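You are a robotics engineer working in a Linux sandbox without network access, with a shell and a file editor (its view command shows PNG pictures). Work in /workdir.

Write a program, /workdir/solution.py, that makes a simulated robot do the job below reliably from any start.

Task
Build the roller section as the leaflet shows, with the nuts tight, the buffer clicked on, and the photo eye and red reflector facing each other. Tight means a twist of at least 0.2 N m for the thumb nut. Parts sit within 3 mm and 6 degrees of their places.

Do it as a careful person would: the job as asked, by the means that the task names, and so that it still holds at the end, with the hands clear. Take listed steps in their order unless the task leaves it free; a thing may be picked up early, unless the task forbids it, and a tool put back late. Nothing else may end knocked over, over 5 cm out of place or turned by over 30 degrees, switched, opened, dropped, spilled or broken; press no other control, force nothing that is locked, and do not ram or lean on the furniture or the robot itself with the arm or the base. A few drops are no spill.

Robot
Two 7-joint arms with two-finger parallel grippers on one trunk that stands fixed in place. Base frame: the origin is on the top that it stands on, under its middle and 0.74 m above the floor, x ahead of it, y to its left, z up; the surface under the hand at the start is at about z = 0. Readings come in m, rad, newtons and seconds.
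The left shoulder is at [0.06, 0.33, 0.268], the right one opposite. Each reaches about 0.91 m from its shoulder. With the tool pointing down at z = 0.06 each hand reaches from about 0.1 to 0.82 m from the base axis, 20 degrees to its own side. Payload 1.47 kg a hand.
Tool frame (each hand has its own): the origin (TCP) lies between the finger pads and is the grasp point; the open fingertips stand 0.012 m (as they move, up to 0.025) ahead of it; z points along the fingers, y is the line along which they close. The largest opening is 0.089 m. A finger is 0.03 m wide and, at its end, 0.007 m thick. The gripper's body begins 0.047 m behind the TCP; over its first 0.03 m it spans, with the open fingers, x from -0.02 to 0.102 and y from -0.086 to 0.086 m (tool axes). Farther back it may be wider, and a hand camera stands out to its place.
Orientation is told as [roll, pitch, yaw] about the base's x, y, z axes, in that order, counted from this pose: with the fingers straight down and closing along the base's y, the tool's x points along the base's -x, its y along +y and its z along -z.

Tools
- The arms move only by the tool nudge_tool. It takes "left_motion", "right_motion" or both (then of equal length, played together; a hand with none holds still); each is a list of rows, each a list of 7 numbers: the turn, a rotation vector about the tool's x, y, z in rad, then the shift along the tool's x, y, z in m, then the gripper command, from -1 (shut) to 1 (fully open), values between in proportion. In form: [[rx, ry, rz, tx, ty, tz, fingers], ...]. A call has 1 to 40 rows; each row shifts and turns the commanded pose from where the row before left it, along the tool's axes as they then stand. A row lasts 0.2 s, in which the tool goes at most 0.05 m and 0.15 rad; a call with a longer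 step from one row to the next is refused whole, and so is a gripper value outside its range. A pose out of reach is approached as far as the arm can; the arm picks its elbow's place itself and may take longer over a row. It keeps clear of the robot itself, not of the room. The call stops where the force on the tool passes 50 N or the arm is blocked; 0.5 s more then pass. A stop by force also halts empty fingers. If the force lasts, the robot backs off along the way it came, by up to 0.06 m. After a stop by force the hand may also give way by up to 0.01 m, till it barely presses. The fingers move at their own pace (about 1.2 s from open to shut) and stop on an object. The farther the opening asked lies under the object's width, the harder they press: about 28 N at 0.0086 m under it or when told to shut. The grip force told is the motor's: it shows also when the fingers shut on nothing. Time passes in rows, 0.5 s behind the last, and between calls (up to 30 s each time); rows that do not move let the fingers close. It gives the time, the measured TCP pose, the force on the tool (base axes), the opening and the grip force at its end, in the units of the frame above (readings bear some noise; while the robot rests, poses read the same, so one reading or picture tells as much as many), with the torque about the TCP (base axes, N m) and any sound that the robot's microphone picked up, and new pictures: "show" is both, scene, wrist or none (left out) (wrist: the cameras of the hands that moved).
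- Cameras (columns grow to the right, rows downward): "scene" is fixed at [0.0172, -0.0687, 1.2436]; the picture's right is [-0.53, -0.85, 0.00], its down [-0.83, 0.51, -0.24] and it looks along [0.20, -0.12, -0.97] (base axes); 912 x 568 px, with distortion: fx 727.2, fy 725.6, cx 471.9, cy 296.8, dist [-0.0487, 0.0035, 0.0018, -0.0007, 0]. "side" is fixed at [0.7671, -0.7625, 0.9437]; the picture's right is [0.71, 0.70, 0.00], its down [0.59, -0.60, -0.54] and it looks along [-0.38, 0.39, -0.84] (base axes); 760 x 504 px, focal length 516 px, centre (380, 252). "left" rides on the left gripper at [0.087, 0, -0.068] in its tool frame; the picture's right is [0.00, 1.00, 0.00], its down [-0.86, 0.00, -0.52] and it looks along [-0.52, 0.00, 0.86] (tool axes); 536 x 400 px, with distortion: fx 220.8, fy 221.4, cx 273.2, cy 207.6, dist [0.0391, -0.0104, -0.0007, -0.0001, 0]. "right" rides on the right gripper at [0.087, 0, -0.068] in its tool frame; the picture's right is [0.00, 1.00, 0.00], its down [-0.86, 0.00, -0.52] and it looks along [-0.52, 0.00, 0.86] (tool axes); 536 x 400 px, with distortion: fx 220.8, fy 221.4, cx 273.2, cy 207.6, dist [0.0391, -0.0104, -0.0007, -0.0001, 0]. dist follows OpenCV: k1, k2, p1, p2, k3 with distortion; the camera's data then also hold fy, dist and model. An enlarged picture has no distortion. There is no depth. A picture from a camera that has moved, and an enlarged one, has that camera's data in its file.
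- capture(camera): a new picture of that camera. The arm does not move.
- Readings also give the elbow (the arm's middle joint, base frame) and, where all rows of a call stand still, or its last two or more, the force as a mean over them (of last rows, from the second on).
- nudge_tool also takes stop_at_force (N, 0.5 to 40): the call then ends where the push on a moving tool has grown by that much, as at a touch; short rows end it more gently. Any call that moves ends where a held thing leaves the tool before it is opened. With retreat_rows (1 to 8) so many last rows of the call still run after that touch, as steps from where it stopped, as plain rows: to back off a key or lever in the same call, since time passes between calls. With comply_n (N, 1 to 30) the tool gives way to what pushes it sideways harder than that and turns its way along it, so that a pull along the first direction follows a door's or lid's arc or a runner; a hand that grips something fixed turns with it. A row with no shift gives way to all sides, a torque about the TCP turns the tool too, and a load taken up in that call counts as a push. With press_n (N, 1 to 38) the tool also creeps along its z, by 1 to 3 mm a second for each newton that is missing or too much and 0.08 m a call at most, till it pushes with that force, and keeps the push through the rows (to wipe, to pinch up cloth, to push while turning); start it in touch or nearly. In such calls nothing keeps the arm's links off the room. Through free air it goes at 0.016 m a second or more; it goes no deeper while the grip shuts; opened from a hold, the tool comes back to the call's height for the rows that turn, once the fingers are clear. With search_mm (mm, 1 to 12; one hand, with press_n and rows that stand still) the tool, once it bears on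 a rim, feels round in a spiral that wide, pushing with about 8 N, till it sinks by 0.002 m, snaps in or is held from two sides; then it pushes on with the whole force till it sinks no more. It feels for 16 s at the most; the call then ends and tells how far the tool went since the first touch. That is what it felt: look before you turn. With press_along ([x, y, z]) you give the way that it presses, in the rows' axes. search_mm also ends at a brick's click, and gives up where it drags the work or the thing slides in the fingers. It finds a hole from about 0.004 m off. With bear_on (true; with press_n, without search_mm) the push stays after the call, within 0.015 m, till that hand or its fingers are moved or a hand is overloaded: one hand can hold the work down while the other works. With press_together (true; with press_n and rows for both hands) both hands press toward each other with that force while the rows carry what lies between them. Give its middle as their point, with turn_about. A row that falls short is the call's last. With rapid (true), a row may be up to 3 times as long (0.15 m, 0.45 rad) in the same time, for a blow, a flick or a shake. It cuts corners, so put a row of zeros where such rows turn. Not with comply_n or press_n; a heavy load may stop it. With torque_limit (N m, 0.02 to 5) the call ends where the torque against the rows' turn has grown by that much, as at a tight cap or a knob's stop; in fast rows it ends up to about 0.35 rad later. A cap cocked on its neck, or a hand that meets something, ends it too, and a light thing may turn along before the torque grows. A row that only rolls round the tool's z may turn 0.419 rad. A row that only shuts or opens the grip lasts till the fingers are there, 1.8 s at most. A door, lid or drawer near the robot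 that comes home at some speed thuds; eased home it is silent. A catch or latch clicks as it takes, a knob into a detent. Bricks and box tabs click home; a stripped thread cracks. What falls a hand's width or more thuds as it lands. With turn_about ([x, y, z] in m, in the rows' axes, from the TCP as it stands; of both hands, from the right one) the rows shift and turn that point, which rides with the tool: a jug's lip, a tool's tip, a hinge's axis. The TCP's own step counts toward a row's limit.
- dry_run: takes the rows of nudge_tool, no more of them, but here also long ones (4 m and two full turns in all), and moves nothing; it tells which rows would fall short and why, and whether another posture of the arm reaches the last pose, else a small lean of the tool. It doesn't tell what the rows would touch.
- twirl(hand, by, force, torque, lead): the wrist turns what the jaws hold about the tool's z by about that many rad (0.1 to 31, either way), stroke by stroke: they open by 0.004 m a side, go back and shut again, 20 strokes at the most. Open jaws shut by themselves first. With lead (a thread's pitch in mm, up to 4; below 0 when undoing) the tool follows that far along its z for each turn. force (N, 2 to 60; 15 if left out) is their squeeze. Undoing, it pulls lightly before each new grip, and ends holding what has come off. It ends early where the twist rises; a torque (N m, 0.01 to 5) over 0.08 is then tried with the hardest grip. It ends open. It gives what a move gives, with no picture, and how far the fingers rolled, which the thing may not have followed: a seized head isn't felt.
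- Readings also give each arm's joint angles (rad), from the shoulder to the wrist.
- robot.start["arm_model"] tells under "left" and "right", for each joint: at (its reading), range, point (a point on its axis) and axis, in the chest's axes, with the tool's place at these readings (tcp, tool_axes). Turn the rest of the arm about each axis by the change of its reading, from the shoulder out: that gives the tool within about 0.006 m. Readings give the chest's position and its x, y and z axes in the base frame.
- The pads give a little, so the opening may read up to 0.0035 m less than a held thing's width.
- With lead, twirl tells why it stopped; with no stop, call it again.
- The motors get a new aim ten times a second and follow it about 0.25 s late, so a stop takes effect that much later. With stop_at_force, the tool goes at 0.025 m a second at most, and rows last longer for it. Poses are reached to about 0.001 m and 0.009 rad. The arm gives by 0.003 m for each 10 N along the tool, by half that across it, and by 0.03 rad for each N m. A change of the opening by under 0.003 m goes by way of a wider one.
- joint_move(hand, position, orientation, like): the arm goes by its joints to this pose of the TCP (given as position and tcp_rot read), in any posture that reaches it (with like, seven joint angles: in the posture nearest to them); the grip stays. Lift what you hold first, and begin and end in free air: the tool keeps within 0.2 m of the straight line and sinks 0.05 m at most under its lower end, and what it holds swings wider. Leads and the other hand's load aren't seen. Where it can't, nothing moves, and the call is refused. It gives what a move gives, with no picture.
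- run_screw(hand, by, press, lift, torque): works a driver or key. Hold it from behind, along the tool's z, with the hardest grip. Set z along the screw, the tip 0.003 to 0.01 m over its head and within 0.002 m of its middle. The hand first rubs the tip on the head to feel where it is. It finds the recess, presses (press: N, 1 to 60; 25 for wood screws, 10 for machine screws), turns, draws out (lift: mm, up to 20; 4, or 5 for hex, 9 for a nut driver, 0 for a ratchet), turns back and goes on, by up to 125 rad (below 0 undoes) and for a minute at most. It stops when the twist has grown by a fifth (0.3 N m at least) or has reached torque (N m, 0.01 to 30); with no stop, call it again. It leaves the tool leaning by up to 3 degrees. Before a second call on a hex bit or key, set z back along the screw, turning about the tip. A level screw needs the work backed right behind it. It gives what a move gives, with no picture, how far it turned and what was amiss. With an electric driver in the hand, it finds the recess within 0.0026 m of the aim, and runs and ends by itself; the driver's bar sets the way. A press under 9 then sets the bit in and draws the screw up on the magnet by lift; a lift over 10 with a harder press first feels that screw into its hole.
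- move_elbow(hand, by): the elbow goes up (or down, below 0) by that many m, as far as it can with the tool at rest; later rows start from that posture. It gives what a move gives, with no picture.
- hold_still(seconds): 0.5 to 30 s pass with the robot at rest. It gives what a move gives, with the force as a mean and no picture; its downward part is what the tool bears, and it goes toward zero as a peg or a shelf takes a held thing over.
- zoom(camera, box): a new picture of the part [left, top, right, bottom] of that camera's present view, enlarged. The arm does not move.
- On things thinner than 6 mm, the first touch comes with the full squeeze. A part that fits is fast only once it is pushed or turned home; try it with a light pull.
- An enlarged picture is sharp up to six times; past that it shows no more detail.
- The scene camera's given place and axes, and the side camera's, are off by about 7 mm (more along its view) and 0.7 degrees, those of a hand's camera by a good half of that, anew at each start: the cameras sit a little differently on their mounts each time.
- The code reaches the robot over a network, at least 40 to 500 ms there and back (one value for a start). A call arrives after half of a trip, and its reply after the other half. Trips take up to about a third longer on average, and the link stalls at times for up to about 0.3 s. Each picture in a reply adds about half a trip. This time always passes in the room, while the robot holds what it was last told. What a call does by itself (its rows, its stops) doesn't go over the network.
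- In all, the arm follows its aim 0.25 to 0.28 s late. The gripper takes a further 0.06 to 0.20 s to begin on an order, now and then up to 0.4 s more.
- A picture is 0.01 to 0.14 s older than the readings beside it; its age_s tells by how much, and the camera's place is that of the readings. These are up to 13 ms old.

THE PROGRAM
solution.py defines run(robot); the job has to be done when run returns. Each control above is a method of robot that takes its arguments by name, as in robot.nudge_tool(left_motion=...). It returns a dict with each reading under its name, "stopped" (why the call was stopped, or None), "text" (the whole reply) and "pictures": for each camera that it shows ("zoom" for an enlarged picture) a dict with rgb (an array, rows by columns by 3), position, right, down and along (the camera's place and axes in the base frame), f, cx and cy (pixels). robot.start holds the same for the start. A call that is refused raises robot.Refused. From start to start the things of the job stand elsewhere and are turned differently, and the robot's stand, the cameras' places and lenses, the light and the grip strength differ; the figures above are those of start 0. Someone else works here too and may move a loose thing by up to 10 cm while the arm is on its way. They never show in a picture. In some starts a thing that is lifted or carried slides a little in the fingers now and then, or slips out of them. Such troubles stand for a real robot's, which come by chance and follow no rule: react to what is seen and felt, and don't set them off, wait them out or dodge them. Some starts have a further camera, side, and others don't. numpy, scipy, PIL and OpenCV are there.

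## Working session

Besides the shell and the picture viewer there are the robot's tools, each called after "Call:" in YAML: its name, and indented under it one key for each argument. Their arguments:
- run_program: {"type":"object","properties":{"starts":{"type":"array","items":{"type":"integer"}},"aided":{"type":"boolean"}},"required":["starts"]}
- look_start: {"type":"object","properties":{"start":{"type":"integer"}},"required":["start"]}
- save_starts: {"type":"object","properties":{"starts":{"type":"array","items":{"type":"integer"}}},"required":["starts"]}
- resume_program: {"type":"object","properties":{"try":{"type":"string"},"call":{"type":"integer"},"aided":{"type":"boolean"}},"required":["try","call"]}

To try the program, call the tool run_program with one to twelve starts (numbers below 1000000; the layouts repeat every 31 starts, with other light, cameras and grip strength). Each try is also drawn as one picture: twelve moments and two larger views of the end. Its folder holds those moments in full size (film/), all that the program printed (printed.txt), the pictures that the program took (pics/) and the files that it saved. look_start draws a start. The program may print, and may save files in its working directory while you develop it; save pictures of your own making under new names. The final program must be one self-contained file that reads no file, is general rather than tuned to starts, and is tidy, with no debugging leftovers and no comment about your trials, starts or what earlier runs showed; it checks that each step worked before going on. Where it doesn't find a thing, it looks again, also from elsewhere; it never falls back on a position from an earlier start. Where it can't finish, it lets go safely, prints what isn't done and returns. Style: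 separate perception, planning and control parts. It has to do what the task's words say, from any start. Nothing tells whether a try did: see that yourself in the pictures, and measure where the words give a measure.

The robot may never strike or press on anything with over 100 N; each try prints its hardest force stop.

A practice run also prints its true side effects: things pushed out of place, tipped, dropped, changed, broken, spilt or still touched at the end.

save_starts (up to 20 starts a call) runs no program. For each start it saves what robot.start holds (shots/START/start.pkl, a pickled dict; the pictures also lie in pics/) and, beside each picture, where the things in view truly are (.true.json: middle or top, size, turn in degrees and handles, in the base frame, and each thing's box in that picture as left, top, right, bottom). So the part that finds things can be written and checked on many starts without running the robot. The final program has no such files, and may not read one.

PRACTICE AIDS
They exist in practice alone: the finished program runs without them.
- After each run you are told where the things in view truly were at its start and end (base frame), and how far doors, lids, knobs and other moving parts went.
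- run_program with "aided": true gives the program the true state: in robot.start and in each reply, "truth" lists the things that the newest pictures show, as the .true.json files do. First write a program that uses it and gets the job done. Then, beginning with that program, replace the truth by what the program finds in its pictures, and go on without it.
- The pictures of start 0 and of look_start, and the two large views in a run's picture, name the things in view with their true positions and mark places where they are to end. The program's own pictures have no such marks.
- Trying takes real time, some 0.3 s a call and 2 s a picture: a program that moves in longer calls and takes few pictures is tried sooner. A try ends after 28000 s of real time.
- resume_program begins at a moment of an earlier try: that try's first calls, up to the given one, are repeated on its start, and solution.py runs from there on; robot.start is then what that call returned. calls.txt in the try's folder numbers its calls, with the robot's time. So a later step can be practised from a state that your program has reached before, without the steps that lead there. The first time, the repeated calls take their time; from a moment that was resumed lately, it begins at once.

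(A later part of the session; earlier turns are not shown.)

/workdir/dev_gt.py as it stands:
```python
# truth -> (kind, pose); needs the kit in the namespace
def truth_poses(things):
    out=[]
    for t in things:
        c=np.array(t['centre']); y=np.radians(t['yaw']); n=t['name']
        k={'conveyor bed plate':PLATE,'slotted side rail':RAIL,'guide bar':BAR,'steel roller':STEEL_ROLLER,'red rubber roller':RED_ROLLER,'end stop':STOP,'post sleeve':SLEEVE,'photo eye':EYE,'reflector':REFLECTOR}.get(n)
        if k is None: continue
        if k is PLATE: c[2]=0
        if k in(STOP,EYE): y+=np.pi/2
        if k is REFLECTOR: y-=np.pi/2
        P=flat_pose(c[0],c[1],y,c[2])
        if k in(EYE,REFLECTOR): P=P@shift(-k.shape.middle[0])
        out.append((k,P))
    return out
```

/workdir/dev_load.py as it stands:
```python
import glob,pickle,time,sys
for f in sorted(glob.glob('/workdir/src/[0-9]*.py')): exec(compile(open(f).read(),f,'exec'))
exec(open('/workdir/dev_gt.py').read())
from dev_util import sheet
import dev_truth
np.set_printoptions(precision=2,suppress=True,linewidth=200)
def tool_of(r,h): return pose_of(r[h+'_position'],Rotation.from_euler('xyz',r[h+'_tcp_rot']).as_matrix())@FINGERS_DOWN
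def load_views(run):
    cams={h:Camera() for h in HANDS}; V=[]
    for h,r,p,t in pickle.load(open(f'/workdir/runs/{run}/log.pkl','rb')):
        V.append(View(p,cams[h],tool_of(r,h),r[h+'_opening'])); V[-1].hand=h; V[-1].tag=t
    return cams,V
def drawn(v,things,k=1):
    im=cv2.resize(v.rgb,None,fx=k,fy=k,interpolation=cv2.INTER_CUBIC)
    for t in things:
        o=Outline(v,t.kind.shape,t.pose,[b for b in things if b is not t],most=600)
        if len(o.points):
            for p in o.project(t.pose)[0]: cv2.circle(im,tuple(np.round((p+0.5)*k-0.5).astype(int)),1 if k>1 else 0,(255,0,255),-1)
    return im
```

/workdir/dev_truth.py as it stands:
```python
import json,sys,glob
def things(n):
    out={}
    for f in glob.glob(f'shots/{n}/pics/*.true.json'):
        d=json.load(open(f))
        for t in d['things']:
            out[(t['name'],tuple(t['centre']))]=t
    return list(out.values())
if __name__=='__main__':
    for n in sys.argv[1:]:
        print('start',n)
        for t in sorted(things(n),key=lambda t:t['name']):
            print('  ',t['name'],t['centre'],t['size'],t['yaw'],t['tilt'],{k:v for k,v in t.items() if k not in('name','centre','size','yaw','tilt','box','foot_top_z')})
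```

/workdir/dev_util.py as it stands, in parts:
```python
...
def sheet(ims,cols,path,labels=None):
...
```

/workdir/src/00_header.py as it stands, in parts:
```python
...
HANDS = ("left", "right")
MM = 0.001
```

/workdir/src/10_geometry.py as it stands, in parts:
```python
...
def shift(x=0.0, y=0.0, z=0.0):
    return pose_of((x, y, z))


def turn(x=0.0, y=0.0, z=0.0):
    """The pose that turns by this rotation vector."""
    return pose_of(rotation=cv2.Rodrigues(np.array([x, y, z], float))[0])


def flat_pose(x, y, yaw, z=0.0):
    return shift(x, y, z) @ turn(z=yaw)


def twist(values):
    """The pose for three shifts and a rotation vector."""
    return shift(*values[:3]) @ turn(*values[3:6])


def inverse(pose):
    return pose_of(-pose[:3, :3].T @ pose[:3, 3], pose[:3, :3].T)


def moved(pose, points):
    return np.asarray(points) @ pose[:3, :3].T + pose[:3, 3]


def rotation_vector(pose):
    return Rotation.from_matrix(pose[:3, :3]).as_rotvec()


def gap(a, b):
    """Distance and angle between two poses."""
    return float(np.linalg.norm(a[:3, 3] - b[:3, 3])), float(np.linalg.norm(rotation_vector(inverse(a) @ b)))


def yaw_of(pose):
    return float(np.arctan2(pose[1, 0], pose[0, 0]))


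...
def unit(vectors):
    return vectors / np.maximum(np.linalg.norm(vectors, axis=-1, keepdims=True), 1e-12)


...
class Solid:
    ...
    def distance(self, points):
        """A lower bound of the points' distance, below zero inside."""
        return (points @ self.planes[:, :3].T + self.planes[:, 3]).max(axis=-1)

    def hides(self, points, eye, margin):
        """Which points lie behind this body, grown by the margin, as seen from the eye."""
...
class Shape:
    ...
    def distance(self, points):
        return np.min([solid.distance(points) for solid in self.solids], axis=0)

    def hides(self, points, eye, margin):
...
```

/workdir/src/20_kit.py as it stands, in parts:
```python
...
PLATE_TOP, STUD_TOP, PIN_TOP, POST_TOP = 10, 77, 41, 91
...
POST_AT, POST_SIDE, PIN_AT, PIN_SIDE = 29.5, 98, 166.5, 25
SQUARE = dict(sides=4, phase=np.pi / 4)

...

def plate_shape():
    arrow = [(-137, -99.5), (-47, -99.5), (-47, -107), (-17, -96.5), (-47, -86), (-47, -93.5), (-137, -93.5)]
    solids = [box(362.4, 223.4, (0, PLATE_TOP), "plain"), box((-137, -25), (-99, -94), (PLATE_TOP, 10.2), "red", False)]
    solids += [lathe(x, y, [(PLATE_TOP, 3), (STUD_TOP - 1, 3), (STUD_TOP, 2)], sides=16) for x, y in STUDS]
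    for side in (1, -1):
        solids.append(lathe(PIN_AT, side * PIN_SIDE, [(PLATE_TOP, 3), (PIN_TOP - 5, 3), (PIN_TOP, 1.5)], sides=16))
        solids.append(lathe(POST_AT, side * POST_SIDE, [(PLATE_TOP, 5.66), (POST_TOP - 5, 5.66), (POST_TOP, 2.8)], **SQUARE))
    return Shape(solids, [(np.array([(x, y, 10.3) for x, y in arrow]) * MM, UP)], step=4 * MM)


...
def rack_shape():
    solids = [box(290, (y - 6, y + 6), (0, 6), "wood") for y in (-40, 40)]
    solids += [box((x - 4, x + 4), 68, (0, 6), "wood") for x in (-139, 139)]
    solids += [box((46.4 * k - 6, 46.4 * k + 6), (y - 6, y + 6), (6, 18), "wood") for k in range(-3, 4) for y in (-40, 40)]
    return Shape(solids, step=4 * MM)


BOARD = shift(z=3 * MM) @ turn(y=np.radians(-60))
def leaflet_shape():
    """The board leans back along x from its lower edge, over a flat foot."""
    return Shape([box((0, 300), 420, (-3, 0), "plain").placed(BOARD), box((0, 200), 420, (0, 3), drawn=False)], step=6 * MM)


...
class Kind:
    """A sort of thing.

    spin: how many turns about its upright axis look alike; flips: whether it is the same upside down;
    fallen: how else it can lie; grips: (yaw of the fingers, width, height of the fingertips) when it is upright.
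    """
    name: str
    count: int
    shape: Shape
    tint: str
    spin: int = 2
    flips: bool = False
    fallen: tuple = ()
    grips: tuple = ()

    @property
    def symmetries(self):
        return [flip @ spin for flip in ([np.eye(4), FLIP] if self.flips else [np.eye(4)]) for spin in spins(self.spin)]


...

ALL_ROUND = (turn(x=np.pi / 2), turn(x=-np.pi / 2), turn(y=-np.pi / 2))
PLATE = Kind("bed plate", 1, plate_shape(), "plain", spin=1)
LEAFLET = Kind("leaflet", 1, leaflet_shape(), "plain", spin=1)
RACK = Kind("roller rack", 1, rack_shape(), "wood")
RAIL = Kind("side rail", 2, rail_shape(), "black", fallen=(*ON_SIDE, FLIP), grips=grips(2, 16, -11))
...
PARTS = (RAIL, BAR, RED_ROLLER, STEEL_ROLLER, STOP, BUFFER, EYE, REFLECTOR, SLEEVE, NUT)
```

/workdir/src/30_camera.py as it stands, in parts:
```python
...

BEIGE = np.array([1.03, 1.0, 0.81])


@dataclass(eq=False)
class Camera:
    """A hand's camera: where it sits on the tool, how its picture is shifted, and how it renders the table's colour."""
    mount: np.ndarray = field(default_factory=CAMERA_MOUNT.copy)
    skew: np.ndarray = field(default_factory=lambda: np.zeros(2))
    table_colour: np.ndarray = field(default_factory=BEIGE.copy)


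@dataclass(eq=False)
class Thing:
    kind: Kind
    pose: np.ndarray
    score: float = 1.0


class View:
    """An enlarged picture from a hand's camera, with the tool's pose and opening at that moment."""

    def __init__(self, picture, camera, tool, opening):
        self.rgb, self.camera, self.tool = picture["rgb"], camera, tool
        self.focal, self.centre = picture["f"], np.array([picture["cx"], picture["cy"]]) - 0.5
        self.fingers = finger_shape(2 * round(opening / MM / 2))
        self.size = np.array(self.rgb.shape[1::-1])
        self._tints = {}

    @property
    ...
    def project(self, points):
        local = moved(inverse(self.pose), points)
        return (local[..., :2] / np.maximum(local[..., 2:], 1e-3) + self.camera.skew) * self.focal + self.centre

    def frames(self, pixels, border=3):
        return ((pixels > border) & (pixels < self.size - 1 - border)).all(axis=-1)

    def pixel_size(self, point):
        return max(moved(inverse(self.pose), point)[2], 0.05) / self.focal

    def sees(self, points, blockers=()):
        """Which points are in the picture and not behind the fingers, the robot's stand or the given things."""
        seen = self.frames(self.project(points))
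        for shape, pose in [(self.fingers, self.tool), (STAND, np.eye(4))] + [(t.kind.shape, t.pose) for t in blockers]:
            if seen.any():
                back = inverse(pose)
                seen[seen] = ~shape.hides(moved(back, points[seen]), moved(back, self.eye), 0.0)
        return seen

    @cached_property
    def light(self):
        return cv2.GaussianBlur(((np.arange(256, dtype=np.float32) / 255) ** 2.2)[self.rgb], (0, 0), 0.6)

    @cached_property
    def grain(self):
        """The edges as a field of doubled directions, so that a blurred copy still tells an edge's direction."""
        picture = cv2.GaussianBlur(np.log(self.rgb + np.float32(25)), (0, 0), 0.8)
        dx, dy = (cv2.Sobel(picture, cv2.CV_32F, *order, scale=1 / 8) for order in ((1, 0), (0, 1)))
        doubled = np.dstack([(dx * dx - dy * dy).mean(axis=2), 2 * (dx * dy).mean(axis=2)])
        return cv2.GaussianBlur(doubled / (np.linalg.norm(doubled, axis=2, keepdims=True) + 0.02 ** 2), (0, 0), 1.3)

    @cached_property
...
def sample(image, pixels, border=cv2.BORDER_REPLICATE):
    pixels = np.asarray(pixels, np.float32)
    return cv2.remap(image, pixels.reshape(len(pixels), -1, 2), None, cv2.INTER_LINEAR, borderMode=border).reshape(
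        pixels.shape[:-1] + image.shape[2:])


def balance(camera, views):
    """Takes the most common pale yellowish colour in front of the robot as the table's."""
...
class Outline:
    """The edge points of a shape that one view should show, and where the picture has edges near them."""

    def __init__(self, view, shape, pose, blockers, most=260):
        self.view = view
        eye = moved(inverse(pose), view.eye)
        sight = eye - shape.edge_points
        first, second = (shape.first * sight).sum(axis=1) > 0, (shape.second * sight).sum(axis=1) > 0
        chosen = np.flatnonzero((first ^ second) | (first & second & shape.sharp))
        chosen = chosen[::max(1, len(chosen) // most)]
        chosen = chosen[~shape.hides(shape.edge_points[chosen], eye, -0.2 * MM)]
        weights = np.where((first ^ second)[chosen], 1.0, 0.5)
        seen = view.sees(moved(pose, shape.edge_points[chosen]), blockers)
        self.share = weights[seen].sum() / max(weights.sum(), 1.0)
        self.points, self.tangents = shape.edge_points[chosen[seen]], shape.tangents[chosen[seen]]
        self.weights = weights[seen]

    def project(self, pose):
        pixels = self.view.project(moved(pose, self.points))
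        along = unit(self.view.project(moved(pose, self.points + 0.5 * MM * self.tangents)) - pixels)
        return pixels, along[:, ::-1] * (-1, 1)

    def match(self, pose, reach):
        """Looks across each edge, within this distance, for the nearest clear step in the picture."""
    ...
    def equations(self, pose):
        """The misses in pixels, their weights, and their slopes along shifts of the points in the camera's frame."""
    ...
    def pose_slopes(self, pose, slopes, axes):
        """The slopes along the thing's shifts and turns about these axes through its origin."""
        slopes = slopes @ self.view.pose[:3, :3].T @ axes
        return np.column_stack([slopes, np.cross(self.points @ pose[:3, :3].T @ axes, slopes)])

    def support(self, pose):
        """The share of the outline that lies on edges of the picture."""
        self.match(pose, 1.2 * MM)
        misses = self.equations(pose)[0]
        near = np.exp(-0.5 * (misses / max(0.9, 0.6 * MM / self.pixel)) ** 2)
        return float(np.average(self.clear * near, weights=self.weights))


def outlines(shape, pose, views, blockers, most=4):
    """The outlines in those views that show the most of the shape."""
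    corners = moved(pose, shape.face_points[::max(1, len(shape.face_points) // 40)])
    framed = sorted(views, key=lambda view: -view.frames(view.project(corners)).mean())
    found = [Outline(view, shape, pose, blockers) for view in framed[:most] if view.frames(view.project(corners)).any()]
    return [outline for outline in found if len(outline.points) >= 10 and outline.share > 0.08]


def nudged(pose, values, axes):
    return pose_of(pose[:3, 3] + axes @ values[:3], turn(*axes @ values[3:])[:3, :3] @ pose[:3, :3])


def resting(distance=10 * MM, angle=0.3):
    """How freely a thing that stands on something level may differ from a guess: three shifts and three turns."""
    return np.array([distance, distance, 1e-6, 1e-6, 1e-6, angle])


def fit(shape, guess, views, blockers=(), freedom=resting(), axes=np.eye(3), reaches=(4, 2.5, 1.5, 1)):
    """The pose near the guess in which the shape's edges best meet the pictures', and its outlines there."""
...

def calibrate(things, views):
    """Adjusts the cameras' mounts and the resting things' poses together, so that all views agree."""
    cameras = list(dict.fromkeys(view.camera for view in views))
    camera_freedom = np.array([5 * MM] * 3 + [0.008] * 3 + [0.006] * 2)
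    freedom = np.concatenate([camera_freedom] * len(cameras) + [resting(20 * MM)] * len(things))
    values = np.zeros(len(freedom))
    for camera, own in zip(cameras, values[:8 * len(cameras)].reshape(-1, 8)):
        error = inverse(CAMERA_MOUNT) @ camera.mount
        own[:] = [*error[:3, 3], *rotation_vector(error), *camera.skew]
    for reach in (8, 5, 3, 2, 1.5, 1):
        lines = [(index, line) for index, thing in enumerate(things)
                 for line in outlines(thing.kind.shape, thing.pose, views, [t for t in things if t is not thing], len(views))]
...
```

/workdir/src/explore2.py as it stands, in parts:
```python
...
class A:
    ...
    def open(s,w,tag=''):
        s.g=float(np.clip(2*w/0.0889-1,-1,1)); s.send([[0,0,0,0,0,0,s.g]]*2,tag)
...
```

```bash
cd /workdir && python3 - <<'E'
p='src/30_camera.py'; s=open(p).read()
s=s.replace('''BEIGE = np.array([1.03, 1.0, 0.81])
''','''BEIGE = np.array([1.03, 1.0, 0.81])


def band(values, low, high, soft):
    return np.clip(np.minimum(values - low, high - values) / soft + 0.5, 0.0, 1.0)


TINTS = {
    "plain": lambda hue, sat, val: band(sat, -1, 0.155, 0.04),
    "steel": lambda hue, sat, val: np.maximum(band(sat, -1, 0.17, 0.04), band(val, 0, 0.55, 0.2) * band(sat, -1, 0.45, 0.1)),
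    "grey": lambda hue, sat, val: band(sat, -1, 0.175, 0.04) * band(val, 0.22, 0.9, 0.12),
    "white": lambda hue, sat, val: band(sat, -1, 0.16, 0.04) * band(val, 0.6, 9, 0.2),
    "black": lambda hue, sat, val: band(val, -1, 0.55, 0.12) * band(sat, -1, 0.5, 0.1),
    "red": lambda hue, sat, val: band((hue + 60) % 360, 40, 75, 5) * band(sat, 0.4, 2, 0.15),
    "orange": lambda hue, sat, val: band(hue, 15, 35, 5) * band(sat, 0.48, 2, 0.12),
    "wood": lambda hue, sat, val: band(hue, 24, 43, 5) * band(sat, 0.3, 0.6, 0.06),
    "gold": lambda hue, sat, val: band(hue, 36, 72, 5) * band(sat + 0.25 * np.clip(val - 1, 0, 1), 0.48, 2, 0.1),
    "yellow": lambda hue, sat, val: band(hue, 46, 68, 5) * band(sat, 0.42, 2, 0.1),
    "blue": lambda hue, sat, val: band(hue, 190, 245, 15) * band(sat, 0.22, 2, 0.1),
    "table": lambda hue, sat, val: band(hue, 42, 60, 5) * band(sat, 0.165, 0.29, 0.03),
}
''')
s=s[:s.index('def calibrate')]
open(p,'w').write(s)
E
cat > src/32_find.py <<'E'
def snap(shape, guess, views, blockers, distance, angle, keep=1):
    """The best poses on a grid of level shifts and turns round the guess, by how well edges run along the outline."""
    step = max(1.2 * MM, distance / 7)
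    steps = np.arange(-np.ceil(distance / step), np.ceil(distance / step) + 1) * step
    shifts = np.array(list(itertools.product(steps, steps, [0.0])))
    arm = np.linalg.norm((shape.corners @ guess[:3, :3].T)[:, :2], axis=1).max()
    angles = np.linspace(-angle, angle, 2 * int(np.ceil(angle * arm / (2 * step))) + 1)
    best, lines, drawn_at = [], [], np.inf
    for yaw in angles:
        pose = nudged(guess, np.array([0, 0, 0, 0, 0, yaw]), np.eye(3))
        if abs(yaw - drawn_at) > 0.3:
            lines, drawn_at = outlines(shape, pose, views, blockers, 2, 90), yaw
        total = np.zeros(len(shifts))
        for line in lines:
            across, down = line.project(pose)[1].T
            grain = sample(line.view.grain(round(step / line.view.pixel_size(pose[:3, 3]))),
                           line.view.project(moved(pose, line.points) + shifts[:, None]), cv2.BORDER_CONSTANT)
            total += (grain[..., 0] * (across ** 2 - down ** 2) + grain[..., 1] * 2 * across * down) @ line.weights
        best.append((total.max() / max(sum(line.weights.sum() for line in lines), 1.0), shift(*shifts[total.argmax()]) @ pose))
    values = [-np.inf] + [value for value, _ in best] + [-np.inf]
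    peaks = [entry for k, entry in enumerate(best) if values[k] < entry[0] >= values[k + 2]]
    return [pose for _, pose in sorted(peaks, key=lambda entry: -entry[0])[:keep]]


def colour_support(shape, pose, views, blockers):
    """How well the faces that the views show have their colours."""
    found = {}
    for view in views:
        eye = moved(inverse(pose), view.eye)
        chosen = np.flatnonzero(((unit(eye - shape.face_points) * shape.face_normals).sum(axis=1) > 0.25) & (shape.face_tints != ""))
        chosen = chosen[::max(1, len(chosen) // 200)]
        chosen = chosen[~shape.hides(shape.face_points[chosen], eye, -0.2 * MM)]
        chosen = chosen[view.sees(moved(pose, shape.face_points[chosen]), blockers)]
        for tint in set(shape.face_tints[chosen]):
            points = moved(pose, shape.face_points[chosen[shape.face_tints[chosen] == tint]])
            found.setdefault(tint, []).extend(sample(view.tint(tint), view.project(points)))
    if not found:
        return 0.0
    return float(np.average([np.mean(values) for values in found.values()], weights=[len(v) ** 0.5 for v in found.values()]))


def judged(kind, pose, lines, blockers):
    """The thing in this pose, scored from 0 to 1 by its edges, its colours and how much of it is seen."""
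    if not lines:
        return Thing(kind, pose, 0.0)
    supports = np.array([line.support(pose) for line in lines])
    shares = np.array([line.share for line in lines])
    edges = np.average(supports, weights=shares * supports ** 2 + 1e-9)
    colours = colour_support(kind.shape, pose, [line.view for line in lines], blockers)
    return Thing(kind, pose, float(edges * min(1.0, colours / 0.75) * min(1.0, shares.sum() / kind.enough)))


def refined(kind, guess, views, blockers, distance=6 * MM, angle=0.06, keep=1):
    """The best of the resting poses round a guess."""
    fits = [fit(kind.shape, pose, views, blockers, reaches=(2.5, 1.5, 1))
            for pose in snap(kind.shape, guess, views, blockers, distance, angle, keep)]
    return max((judged(kind, pose, lines, blockers) for pose, lines in fits), key=lambda thing: thing.score)


class Map:
    """A grid on a level plane, onto which pictures are thrown."""

    def __init__(self, low, high, cell=3 * MM):
        self.low, self.cell = np.array(low), cell
        self.size = tuple(int(n) for n in (np.array(high) - low) / cell)

    def evidence(self, views, masks, tint, height):
        """From -1 where the views don't show the colour to 1 where they do; 0 where they show nothing."""
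        total, weight = np.zeros(self.size[::-1], np.float32), np.full(self.size[::-1], 0.05, np.float32)
        plane = np.array([[self.cell, 0, self.low[0]], [0, self.cell, self.low[1]], [0, 0, height], [0, 0, 1]])
        for view, mask in zip(views, masks):
            lens = np.column_stack([np.eye(3)[:, :2] * view.focal, [*(view.centre + view.camera.skew * view.focal), 1]])
            warp = dict(M=lens @ inverse(view.pose)[:3] @ plane, dsize=self.size, flags=cv2.INTER_LINEAR | cv2.WARP_INVERSE_MAP)
            total += cv2.warpPerspective((2 * view.tint(tint) - 1) * mask, **warp)
            weight += cv2.warpPerspective(mask, **warp)
        return total / weight

    def stencil(self, polygons, yaw):
        """Positive over the turned polygons and negative just round them."""
        half = int(max(np.linalg.norm(polygon, axis=1).max() for polygon in polygons) / self.cell) + 5
        inside = np.zeros((2 * half + 1, 2 * half + 1), np.uint8)
        for polygon in polygons:
            corners = (polygon @ turn(z=yaw)[:2, :2].T / self.cell + half) * 16
            cv2.fillConvexPoly(inside, cv2.convexHull(corners.astype(np.int32)), 1, shift=4)
        around = cv2.dilate(inside, np.ones((7, 7), np.uint8)) - cv2.dilate(inside, np.ones((3, 3), np.uint8))
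        return (inside / inside.sum() - around / around.sum()).astype(np.float32) / 2

    def matches(self, evidence, polygons, period):
        """Yields places and turns at which the polygons fit the evidence, the best first."""
        arm = max(np.linalg.norm(polygon, axis=1).max() for polygon in polygons)
        yaws = np.linspace(0, period, int(np.ceil(period * arm / (2 * self.cell))), endpoint=False)
        best, best_yaw = np.zeros_like(evidence), np.zeros_like(evidence)
        for yaw in yaws:
            response = cv2.filter2D(evidence, -1, self.stencil(polygons, yaw), borderType=cv2.BORDER_CONSTANT)
            best_yaw[response > best] = yaw
            best = np.maximum(best, response)
        while best.max() > 0.18:
            row, column = np.unravel_index(best.argmax(), best.shape)
            cv2.circle(best, (int(column), int(row)), int(np.clip(0.25 * arm, 0.012, 0.02) / self.cell), 0.0, -1)
            yield flat_pose(*(self.low + self.cell * np.array([column, row])), best_yaw[row, column])


WHOLE_TABLE = Map((-0.12, -0.95), (0.9, 0.95))


def unexplained(view, things):
    """1 where a picture shows neither the robot nor one of these things."""
    mask = np.ones(view.size[::-1], np.float32)
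    for shape, pose in [(view.fingers, view.tool), (STAND, np.eye(4))] + [(t.kind.shape, t.pose) for t in things]:
        for solid in shape.solids:
            corners = moved(pose, solid.points)
            if (moved(inverse(view.pose), corners)[:, 2] > 0.01).any():
                cv2.fillConvexPoly(mask, cv2.convexHull(np.clip(view.project(corners), -2e4, 2e4).astype(np.int32)), 0.0)
    return mask


def laid(kind, attitude, level=0.0):
    """The pose of a part that rests in this attitude on a level above the origin."""
    return shift(z=level - moved(attitude, kind.shape.corners)[:, 2].min()) @ attitude


def find_parts(kind, views, known, count, area=WHOLE_TABLE, attitudes=(np.eye(4),), level=0.0):
    """Up to this many parts of a kind that are not among the known things, the surest first."""
    masks = [unexplained(view, [t for t in known if t.kind is not RACK]) for view in views]
    found = []
    for attitude in attitudes:
        rest = laid(kind, attitude, level)
        tinted = [moved(rest, solid.points) for solid in kind.shape.solids if solid.tint == kind.tint]
        low, high = np.percentile(np.vstack(tinted)[:, 2], [0, 100])
        evidence = np.minimum(*(area.evidence(views, masks, kind.tint, low + share * (high - low)) for share in (0.3, 0.8)))
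        period = 2 * np.pi / (kind.spin if attitude[2, 2] > 0.9 else 1)
        slender = kind.shape.radius > 0.035
        sure = []
        for seed in itertools.islice(area.matches(evidence, [points[:, :2] for points in tinted], period), 2 * count + 4):
            if any(overlap(Thing(kind, seed @ rest), thing) for thing in sure):
                continue
            thing = refined(kind, seed @ rest, views, known + sure, 9 * MM, *((0.12 if slender else period / 2), 1 if slender else 4))
            if thing.score > LIKELY and not any(overlap(thing, t) for t in known if t.kind not in (RACK, PLATE)):
                found.append(thing)
                sure += [thing] if thing.score > SURE else []
            if len(sure) >= count:
                break
    chosen = []
    for thing in sorted(found, key=lambda thing: -thing.score):
        if not any(overlap(thing, better) for better in chosen):
            chosen.append(thing)
    return chosen[:count]


def overlap(first, second):
    """Whether two things would take up the same room."""
    if np.linalg.norm(first.pose[:3, 3] - second.pose[:3, 3]) > 2 * (first.kind.shape.radius + second.kind.shape.radius):
        return False
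    shape = first.kind.shape
    inner = moved(inverse(second.pose) @ first.pose, shape.face_points - 2.5 * MM * shape.face_normals)
    return bool((second.kind.shape.distance(inner) < 0).mean() > 0.04)


def find_plate(views):
    """The plate, found by its red arrow and then by its outline in the view that shows it best."""
    area = Map(WHOLE_TABLE.low, (0.9, 0.95), 2 * MM)
    evidence = area.evidence(views, [unexplained(view, []) for view in views], "red", PLATE_TOP * MM)
    middle = ARROW.mean(axis=0)
    seeds = area.matches(evidence, [(ARROW[[0, 1, 5, 6]] - middle), (ARROW[2:5] - middle)], 2 * np.pi)
    best = Thing(PLATE, np.eye(4), 0.0)
    for seed in itertools.islice(seeds, 6):
        for guess in (seed @ shift(*-middle), seed @ turn(z=np.pi) @ shift(*-middle)):
            for line in outlines(PLATE.shape, guess, views, [], 2):
                if line.share > 0.2:
                    best = max(best, refined(PLATE, guess, [line.view], [], 25 * MM, 0.1), key=lambda thing: thing.score)
        if best.score > SURE:
            break
    return best if best.score > LIKELY else None


def find_leaflet(views, plate):
    """The leaflet's board: paper inside its lower and side edges, and table just outside them."""
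    rim = [(along, side * 0.21, 0.0, -side) for along in np.linspace(0.01, 0.2, 8) for side in (1, -1)]
    rim = np.array(rim + [(0.0, across, 1.0, 0.0) for across in np.linspace(-0.19, 0.19, 12)])
    inner, outer = (moved(BOARD, np.column_stack([rim[:, :2] + way * 0.012 * rim[:, 2:], 0 * rim[:, 0]])) for way in (1, -1))
    places = np.array(list(itertools.product(np.arange(0.3, 0.85, 0.01), np.arange(-0.6, 0.6, 0.01), [0.0])))
    papers = [(1 - 2 * view.tint("table")) * unexplained(view, [plate]) for view in views]
    candidates = []
    for yaw in np.arange(-0.4, 0.41, 0.05):
        total = np.zeros(len(places))
        for view, paper in zip(views, papers):
            near = view.frames(view.project(places), -400)
            if near.any():
                within, without = (sample(paper, view.project(moved(turn(z=yaw), points) + places[near, None]), cv2.BORDER_CONSTANT)
                                   for points in (inner, outer))
                total[near] += ((within - without) * np.abs(within * without)).sum(axis=1)
        candidates.append((total.max(), flat_pose(*places[total.argmax(), :2], yaw)))
    guesses = sorted(candidates, key=lambda entry: -entry[0])[:2]
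    best = max((refined(LEAFLET, guess, views, [plate], 14 * MM, 0.04) for _, guess in guesses), key=lambda thing: thing.score)
    return best if best.score > LIKELY else None


def calibrate(things, views, loose=False):
    """Adjusts the cameras' mounts and the resting things' poses together, so that all views agree.

    With loose, the mounts may be far off, and each view first finds the things for itself."""
    cameras = list(dict.fromkeys(view.camera for view in views))
    first_thing = 8 * len(cameras)
    freedom = np.concatenate([[5 * MM] * 3 + [0.008] * 3 + [0.006] * 2] * len(cameras) + [resting(20 * MM)] * len(things))
    values = np.zeros(len(freedom))
    for camera, own in zip(cameras, values[:first_thing].reshape(-1, 8)):
        error = inverse(CAMERA_MOUNT) @ camera.mount
        own[:] = [*error[:3, 3], *rotation_vector(error), *camera.skew]
    for round_index, reach in enumerate((3, 2.5, 1.5, 1)):
        lines = []
        for index, thing in enumerate(things):
            shape, others = thing.kind.shape, [t for t in things if t is not thing]
            for line in outlines(shape, thing.pose, views, others, len(views)):
                pose = thing.pose
                if loose and round_index == 0:
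                    pose = snap(shape, pose, [line.view], others, 20 * MM, 0.04)[0]
                    pose = fit(shape, pose, [line.view], others, np.array([0.01, 0.01, 0.006, 0.01, 0.01, 0.02]))[0]
                    if line.share < 0.25 or line.support(pose) < 0.5:
                        continue
                line.match(pose, reach * MM)
                lines.append((index, line))
        for _ in range(6 if round_index == 0 else 2):
            matrix, vector = np.eye(len(values)), -values / freedom
            for index, line in lines:
                misses, weights, slopes, local = line.equations(things[index].pose)
                columns = np.r_[8 * cameras.index(line.view.camera) + np.arange(8), first_thing + 6 * index + np.arange(6)]
                slopes = np.column_stack([-slopes, -np.cross(local, slopes), line.normals * line.view.focal,
                                          line.pose_slopes(things[index].pose, slopes, np.eye(3))]) * freedom[columns]
                matrix[np.ix_(columns, columns)] += slopes.T @ (slopes * weights[:, None])
                vector[columns] -= slopes.T @ (weights * misses)
            step = np.linalg.solve(matrix, vector) * freedom
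            values[:first_thing] += step[:first_thing]
            for camera, own in zip(cameras, values[:first_thing].reshape(-1, 8)):
                camera.mount, camera.skew = CAMERA_MOUNT @ twist(own), own[6:].copy()
            for thing, own in zip(things, step[first_thing:].reshape(-1, 6)):
                thing.pose = nudged(thing.pose, own, np.eye(3))


E
python3 - <<'E'
p='/workdir/src/30_camera.py'; s=open(p).read()
s=s.replace('''BEIGE = np.array([1.03, 1.0, 0.81])
''','''BEIGE = np.array([1.03, 1.0, 0.81])
LIKELY, SURE = 0.35, 0.55
''',1)
s=s.replace('''    @cached_property
    def grain(self):
        """The edges as a field of doubled directions, so that a blurred copy still tells an edge's direction."""
''','''    @cached_property
    def directions(self):
''')
s=s.replace('''        return cv2.GaussianBlur(doubled / (np.linalg.norm(doubled, axis=2, keepdims=True) + 0.02 ** 2), (0, 0), 1.3)
''','''        return doubled / (np.linalg.norm(doubled, axis=2, keepdims=True) + 0.02 ** 2)

    def grain(self, blur):
        """The edges as a field of doubled directions, so that a blurred copy still tells an edge's direction."""
        if self._grain[0] != blur:
            self._grain = blur, cv2.GaussianBlur(self.directions, (0, 0), max(0.8, 0.6 * blur))
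        return self._grain[1]
''')
s=s.replace("        self._tints = {}\n","        self._tints, self._grain = {}, (None, None)\n")
s=s.replace('''def outlines(shape, pose, views, blockers, most=4):''','''def outlines(shape, pose, views, blockers, most=3, points=260):''')
s=s.replace("Outline(view, shape, pose, blockers) for","Outline(view, shape, pose, blockers, points) for")
s=s.replace("    def __init__(self, view, shape, pose, blockers, most=260):","    def __init__(self, view, shape, pose, blockers, most):")
open(p,'w').write(s)
p='/workdir/src/20_kit.py'; s=open(p).read()
s=s.replace('''def plate_shape():
    arrow = [(-137, -99.5), (-47, -99.5), (-47, -107), (-17, -96.5), (-47, -86), (-47, -93.5), (-137, -93.5)]
''','''def plate_shape():
''')
s=s.replace("SQUARE = dict","ARROW = np.array([(-137, -99.5), (-47, -99.5), (-47, -107), (-17, -96.5), (-47, -86), (-47, -93.5), (-137, -93.5)]) * MM\nSQUARE = dict")
s=s.replace("np.array([(x, y, 10.3) for x, y in arrow]) * MM","np.array([(x, y, 10.3 * MM) for x, y in ARROW])")
s=s.replace("    grips: tuple = ()\n","    grips: tuple = ()\n    enough: float = 0.6\n")
s=s.replace('''"plain", spin=1)
LEAFLET = Kind("leaflet", 1, leaflet_shape(), "plain", spin=1)''','''"plain", spin=1, enough=0.3)
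LEAFLET = Kind("leaflet", 1, leaflet_shape(), "plain", spin=1, enough=0.2)''')
s=s.replace('rack_shape(), "wood")','rack_shape(), "wood", enough=0.3)')
s=s.replace("ALL_ROUND = (turn(x=np.pi / 2), turn(x=-np.pi / 2), turn(y=-np.pi / 2))\n","")
open(p,'w').write(s)
E
cat > /tmp/f.py <<'E'
exec(open('dev_load.py').read())
def err(t,G):
    c=[(gap(t.pose@s,g)[0]+0.01*gap(t.pose@s,g)[1],gap(t.pose@s,g)) for k,g in G if k is t.kind for s in t.kind.symmetries]
    return '' if not c else '%.1f/%.0f'%(min(c)[1][0]*1000,np.degrees(min(c)[1][1]))
for s in map(int,sys.argv[1:]):
    cams,V=load_views(f'013_start{s}'); t0=time.time(); G=truth_poses(dev_truth.things(s))
    for h in HANDS: balance(cams[h],[v for v in V if v.hand==h])
    p=find_plate(V); print(s,'plate',round(p.score,2),err(p,G),round(time.time()-t0,1),end=' ')
    calibrate([p],V,True); print(err(p,G),round(time.time()-t0,1),[((inverse(CAMERA_MOUNT)@c.mount)[:3,3]*1000,rotation_vector(inverse(CAMERA_MOUNT)@c.mount)*1000,c.skew*221) for c in cams.values()])
    l=find_leaflet(V,p); print('  leaflet',l and (round(l.score,2),l.pose[:2,3],round(yaw_of(l.pose),2),(l.pose-p.pose)[:2,3]),round(time.time()-t0,1))
    T=[p]+([l] if l else []); out=''
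    for k in PARTS[:4]+(RACK,)+PARTS[4:]:
        f=find_parts(k,V,T,k.count,level=0.003 if 'roller' in k.name and k is not RACK else 0); T+=f
        out+=f' | {k.name.split()[-1]} '+' '.join('%.2f:%s'%(t.score,err(t,G)) for t in f)+(' MISSING' if len(f)<k.count else '')
    print('  ',out,round(time.time()-t0,1))
    sheet([drawn(v,T) for v in V],3,f'pics/s{s}.png')
E
./py /tmp/f.py 0 1 2 3 & ./py /tmp/f.py 4 6 7 12 > /tmp/o2; wait; cat /tmp/o2
```

```text
0 plate 0.73 11.5/0 9.0 1.2/0 9.7 [(array([0.6 , 0.08, 3.76]), array([ 0.31, -2.72,  3.16]), array([0.15, 0.75])), (array([-4.14,  5.03,  8.22]), array([-3.67,  5.66, -6.62]), array([0.27, 0.59]))]
  leaflet (0.77, array([ 0.58, -0.17]), -0.01, array([0.15, 0.06])) 25.2
    | rail 0.83:1.0/0 0.80:0.7/0 | bar 0.83:1.4/0 0.75:2.1/0 | roller 0.60:3.2/0 0.45:5.3/2 | roller 0.67:3.8/0 0.63:4.0/0 0.42:3.6/0 0.41:452.5/47 | rack 0.49: | stop 0.61:4.0/0 | buffer 0.77: | eye 0.71:0.6/1 | reflector 0.76:0.8/0 | sleeve 0.86:1.3/0 0.83:1.3/0 | nut 0.72: 0.55: 0.54: 0.53: 54.0
1 plate 0.71 2.2/1 8.0 0.9/1 9.0 [(array([-0.05, -3.31,  1.09]), array([-2.64, -3.39,  1.15]), array([0.5 , 0.05])), (array([-0.98,  4.21,  0.13]), array([-14.04,  -2.1 ,   2.52]), array([-0.55,  2.73]))]
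  leaflet (0.39, array([ 0.56, -0.  ]), 0.01, array([0.13, 0.  ])) 20.4
    | rail 0.76:1.5/0 0.72:1.4/0 | bar 0.79:1.3/0 0.73:0.7/0 | roller 0.79:3.0/0 0.50:3.1/1 | roller 0.61:4.3/0 0.60:3.4/0 0.40:12.2/1 0.40:3.3/2 | rack 0.57: | stop 0.76:0.9/1 | buffer 0.77: | eye 0.82:1.2/0 | reflector 0.67:0.8/1 | sleeve 0.83:1.0/1 0.80:1.1/1 | nut 0.74: 0.69: 0.59: 0.53: 48.1
2 plate 0.76 1.4/0 7.0 1.3/0 7.6 [(array([ 2.89,  3.71, -3.57]), array([-0.5 , -7.62,  0.53]), array([-0.36,  1.88])), (array([-0.2 ,  4.75,  9.99]), array([-2.52, -1.44,  5.86]), array([0.01, 0.56]))]
  leaflet (0.83, array([0.58, 0.16]), 0.04, array([ 0.16, -0.04])) 18.2
    | rail 0.72:1.2/0 0.67:1.4/0 | bar 0.70:1.3/0 0.68:1.5/0 | roller 0.68:3.1/0 0.51:3.1/1 | roller 0.60:3.5/0 0.46:1012.5/59 0.36:7.1/0 MISSING | rack 0.42: | stop 0.87:0.8/1 | buffer 0.70: | eye 0.83:0.2/1 | reflector 0.71:0.9/1 | sleeve 0.86:1.2/1 0.72:0.3/3 | nut 0.66: 0.60: 0.56: 0.49: 43.4
3 plate 0.64 2.3/0 7.3 0.6/1 8.3 [(array([ 0.1 , -1.03, -3.19]), array([ -8.47,  -4.14, -10.23]), array([0.2 , 0.49])), (array([-4.05, -0.42, -6.5 ]), array([ 2.15,  4.39, -5.57]), array([-0.68,  0.88]))]
  leaflet (0.71, array([0.6, 0.1]), 0.03, array([0.14, 0.01])) 20.8
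    | rail 0.74:0.8/0 0.47:1005.7/2 | bar 0.83:0.3/0 0.66:0.6/0 | roller 0.62:3.4/1 0.55:3.3/1 | roller 0.61:3.2/1 0.45:7.1/0 0.43:361.3/89 0.40:761.9/61 | rack 0.56: | stop 0.86:0.5/0 | buffer 0.80: | eye 0.82:0.4/0 | reflector 0.58:0.3/1 | sleeve 0.83:0.6/0 0.69:0.6/1 | nut 0.83: 0.78: 0.71: 0.52: 48.0
4 plate 0.85 1.8/1 8.7 0.7/0 9.9 [(array([-0.58,  1.23, -1.23]), array([-2.49, -1.35, -5.14]), array([-0.41,  1.1 ])), (array([-1.79,  3.27, -1.66]), array([-6.82, -0.15, -3.57]), array([-0.16,  1.87]))]
  leaflet None 24.4
    | rail 0.78:0.6/0 0.74:0.8/0 | bar 0.86:1.4/0 0.80:1.2/0 | roller 0.75:3.1/0 0.50:3.6/1 | roller 0.54:3.0/0 0.52:3.4/1 0.48:328.5/1 0.45:591.4/89 | rack  MISSING | stop 0.86:1.1/1 | buffer 0.76: | eye 0.75:0.9/0 | reflector 0.63:0.4/0 | sleeve 0.85:1.1/0 0.83:0.3/1 | nut 0.78: 0.76: 0.65: 0.59: 51.8
6 plate 0.85 3.9/1 9.6 1.0/0 10.4 [(array([ 1.74,  4.47, -2.2 ]), array([-1.99, -7.56, -1.66]), array([-0.06,  0.09])), (array([ 3.02, -2.05,  0.03]), array([-5.1 , -0.26,  9.44]), array([0.2 , 0.57]))]
  leaflet (0.7, array([0.59, 0.09]), -0.0, array([ 0.14, -0.02])) 21.5
    | rail 0.75:2.1/0 0.71:2.5/0 | bar 0.79:1.9/0 0.68:1.9/0 | roller 0.59:3.1/0 0.54:3.0/0 | roller 0.55:3.4/0 0.46:3.4/0 0.38:873.7/37 MISSING | rack  MISSING | stop 0.85:1.1/0 | buffer 0.79: | eye 0.77:0.8/1 | reflector 0.63:0.9/1 | sleeve 0.77:1.5/1 0.65:1.9/4 | nut 0.58: 0.54: 0.52: 0.51: 49.4
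7 plate 0.9 5.1/0 7.1 1.1/0 7.7 [(array([ 0.28, -0.1 , -8.25]), array([-5.93,  4.23, -8.25]), array([0.84, 0.16])), (array([5.5 , 0.16, 0.74]), array([ 0.83, -0.93,  0.18]), array([-0.4 , -0.12]))]
  leaflet (0.4, array([0.56, 0.05]), -0.1, array([ 0.13, -0.07])) 18.8
    | rail 0.75:1.2/0 0.74:1.6/0 | bar 0.88:1.8/0 0.84:2.2/0 | roller 0.65:3.1/0 0.57:3.3/1 | roller 0.59:3.5/1 0.37:1008.2/61 MISSING | rack 0.38: | stop 0.83:1.0/0 | buffer 0.79: | eye 0.70:1.1/2 | reflector 0.53:0.6/1 | sleeve 0.89:0.7/0 0.76:1.4/1 | nut 0.64: 0.56: 0.54: 0.51: 50.9
12 plate 0.83 6.5/0 7.4 0.4/0 8.3 [(array([ 3.59, -1.19,  1.2 ]), array([-3.91, -3.58,  4.58]), array([ 0.23, -0.43])), (array([-0.92, -0.61, -4.17]), array([6.01, 0.43, 2.82]), array([-0.61,  0.93]))]
  leaflet (0.88, array([ 0.59, -0.2 ]), -0.02, array([0.16, 0.03])) 18.8
    | rail 0.80:1.0/0 0.59:45.3/0 | bar 0.83:0.2/0 0.77:0.7/0 | roller 0.62:3.4/0 0.52:3.1/0 | roller 0.60:3.6/0 0.44:4.7/2 0.42:445.9/48 MISSING | rack  MISSING | stop 0.74:0.4/0 | buffer 0.79: | eye 0.71:0.5/1 | reflector 0.70:0.4/1 | sleeve 0.87:0.8/0 0.80:0.5/0 | nut 0.60: 0.54: 0.53: 0.48: 47.0
```

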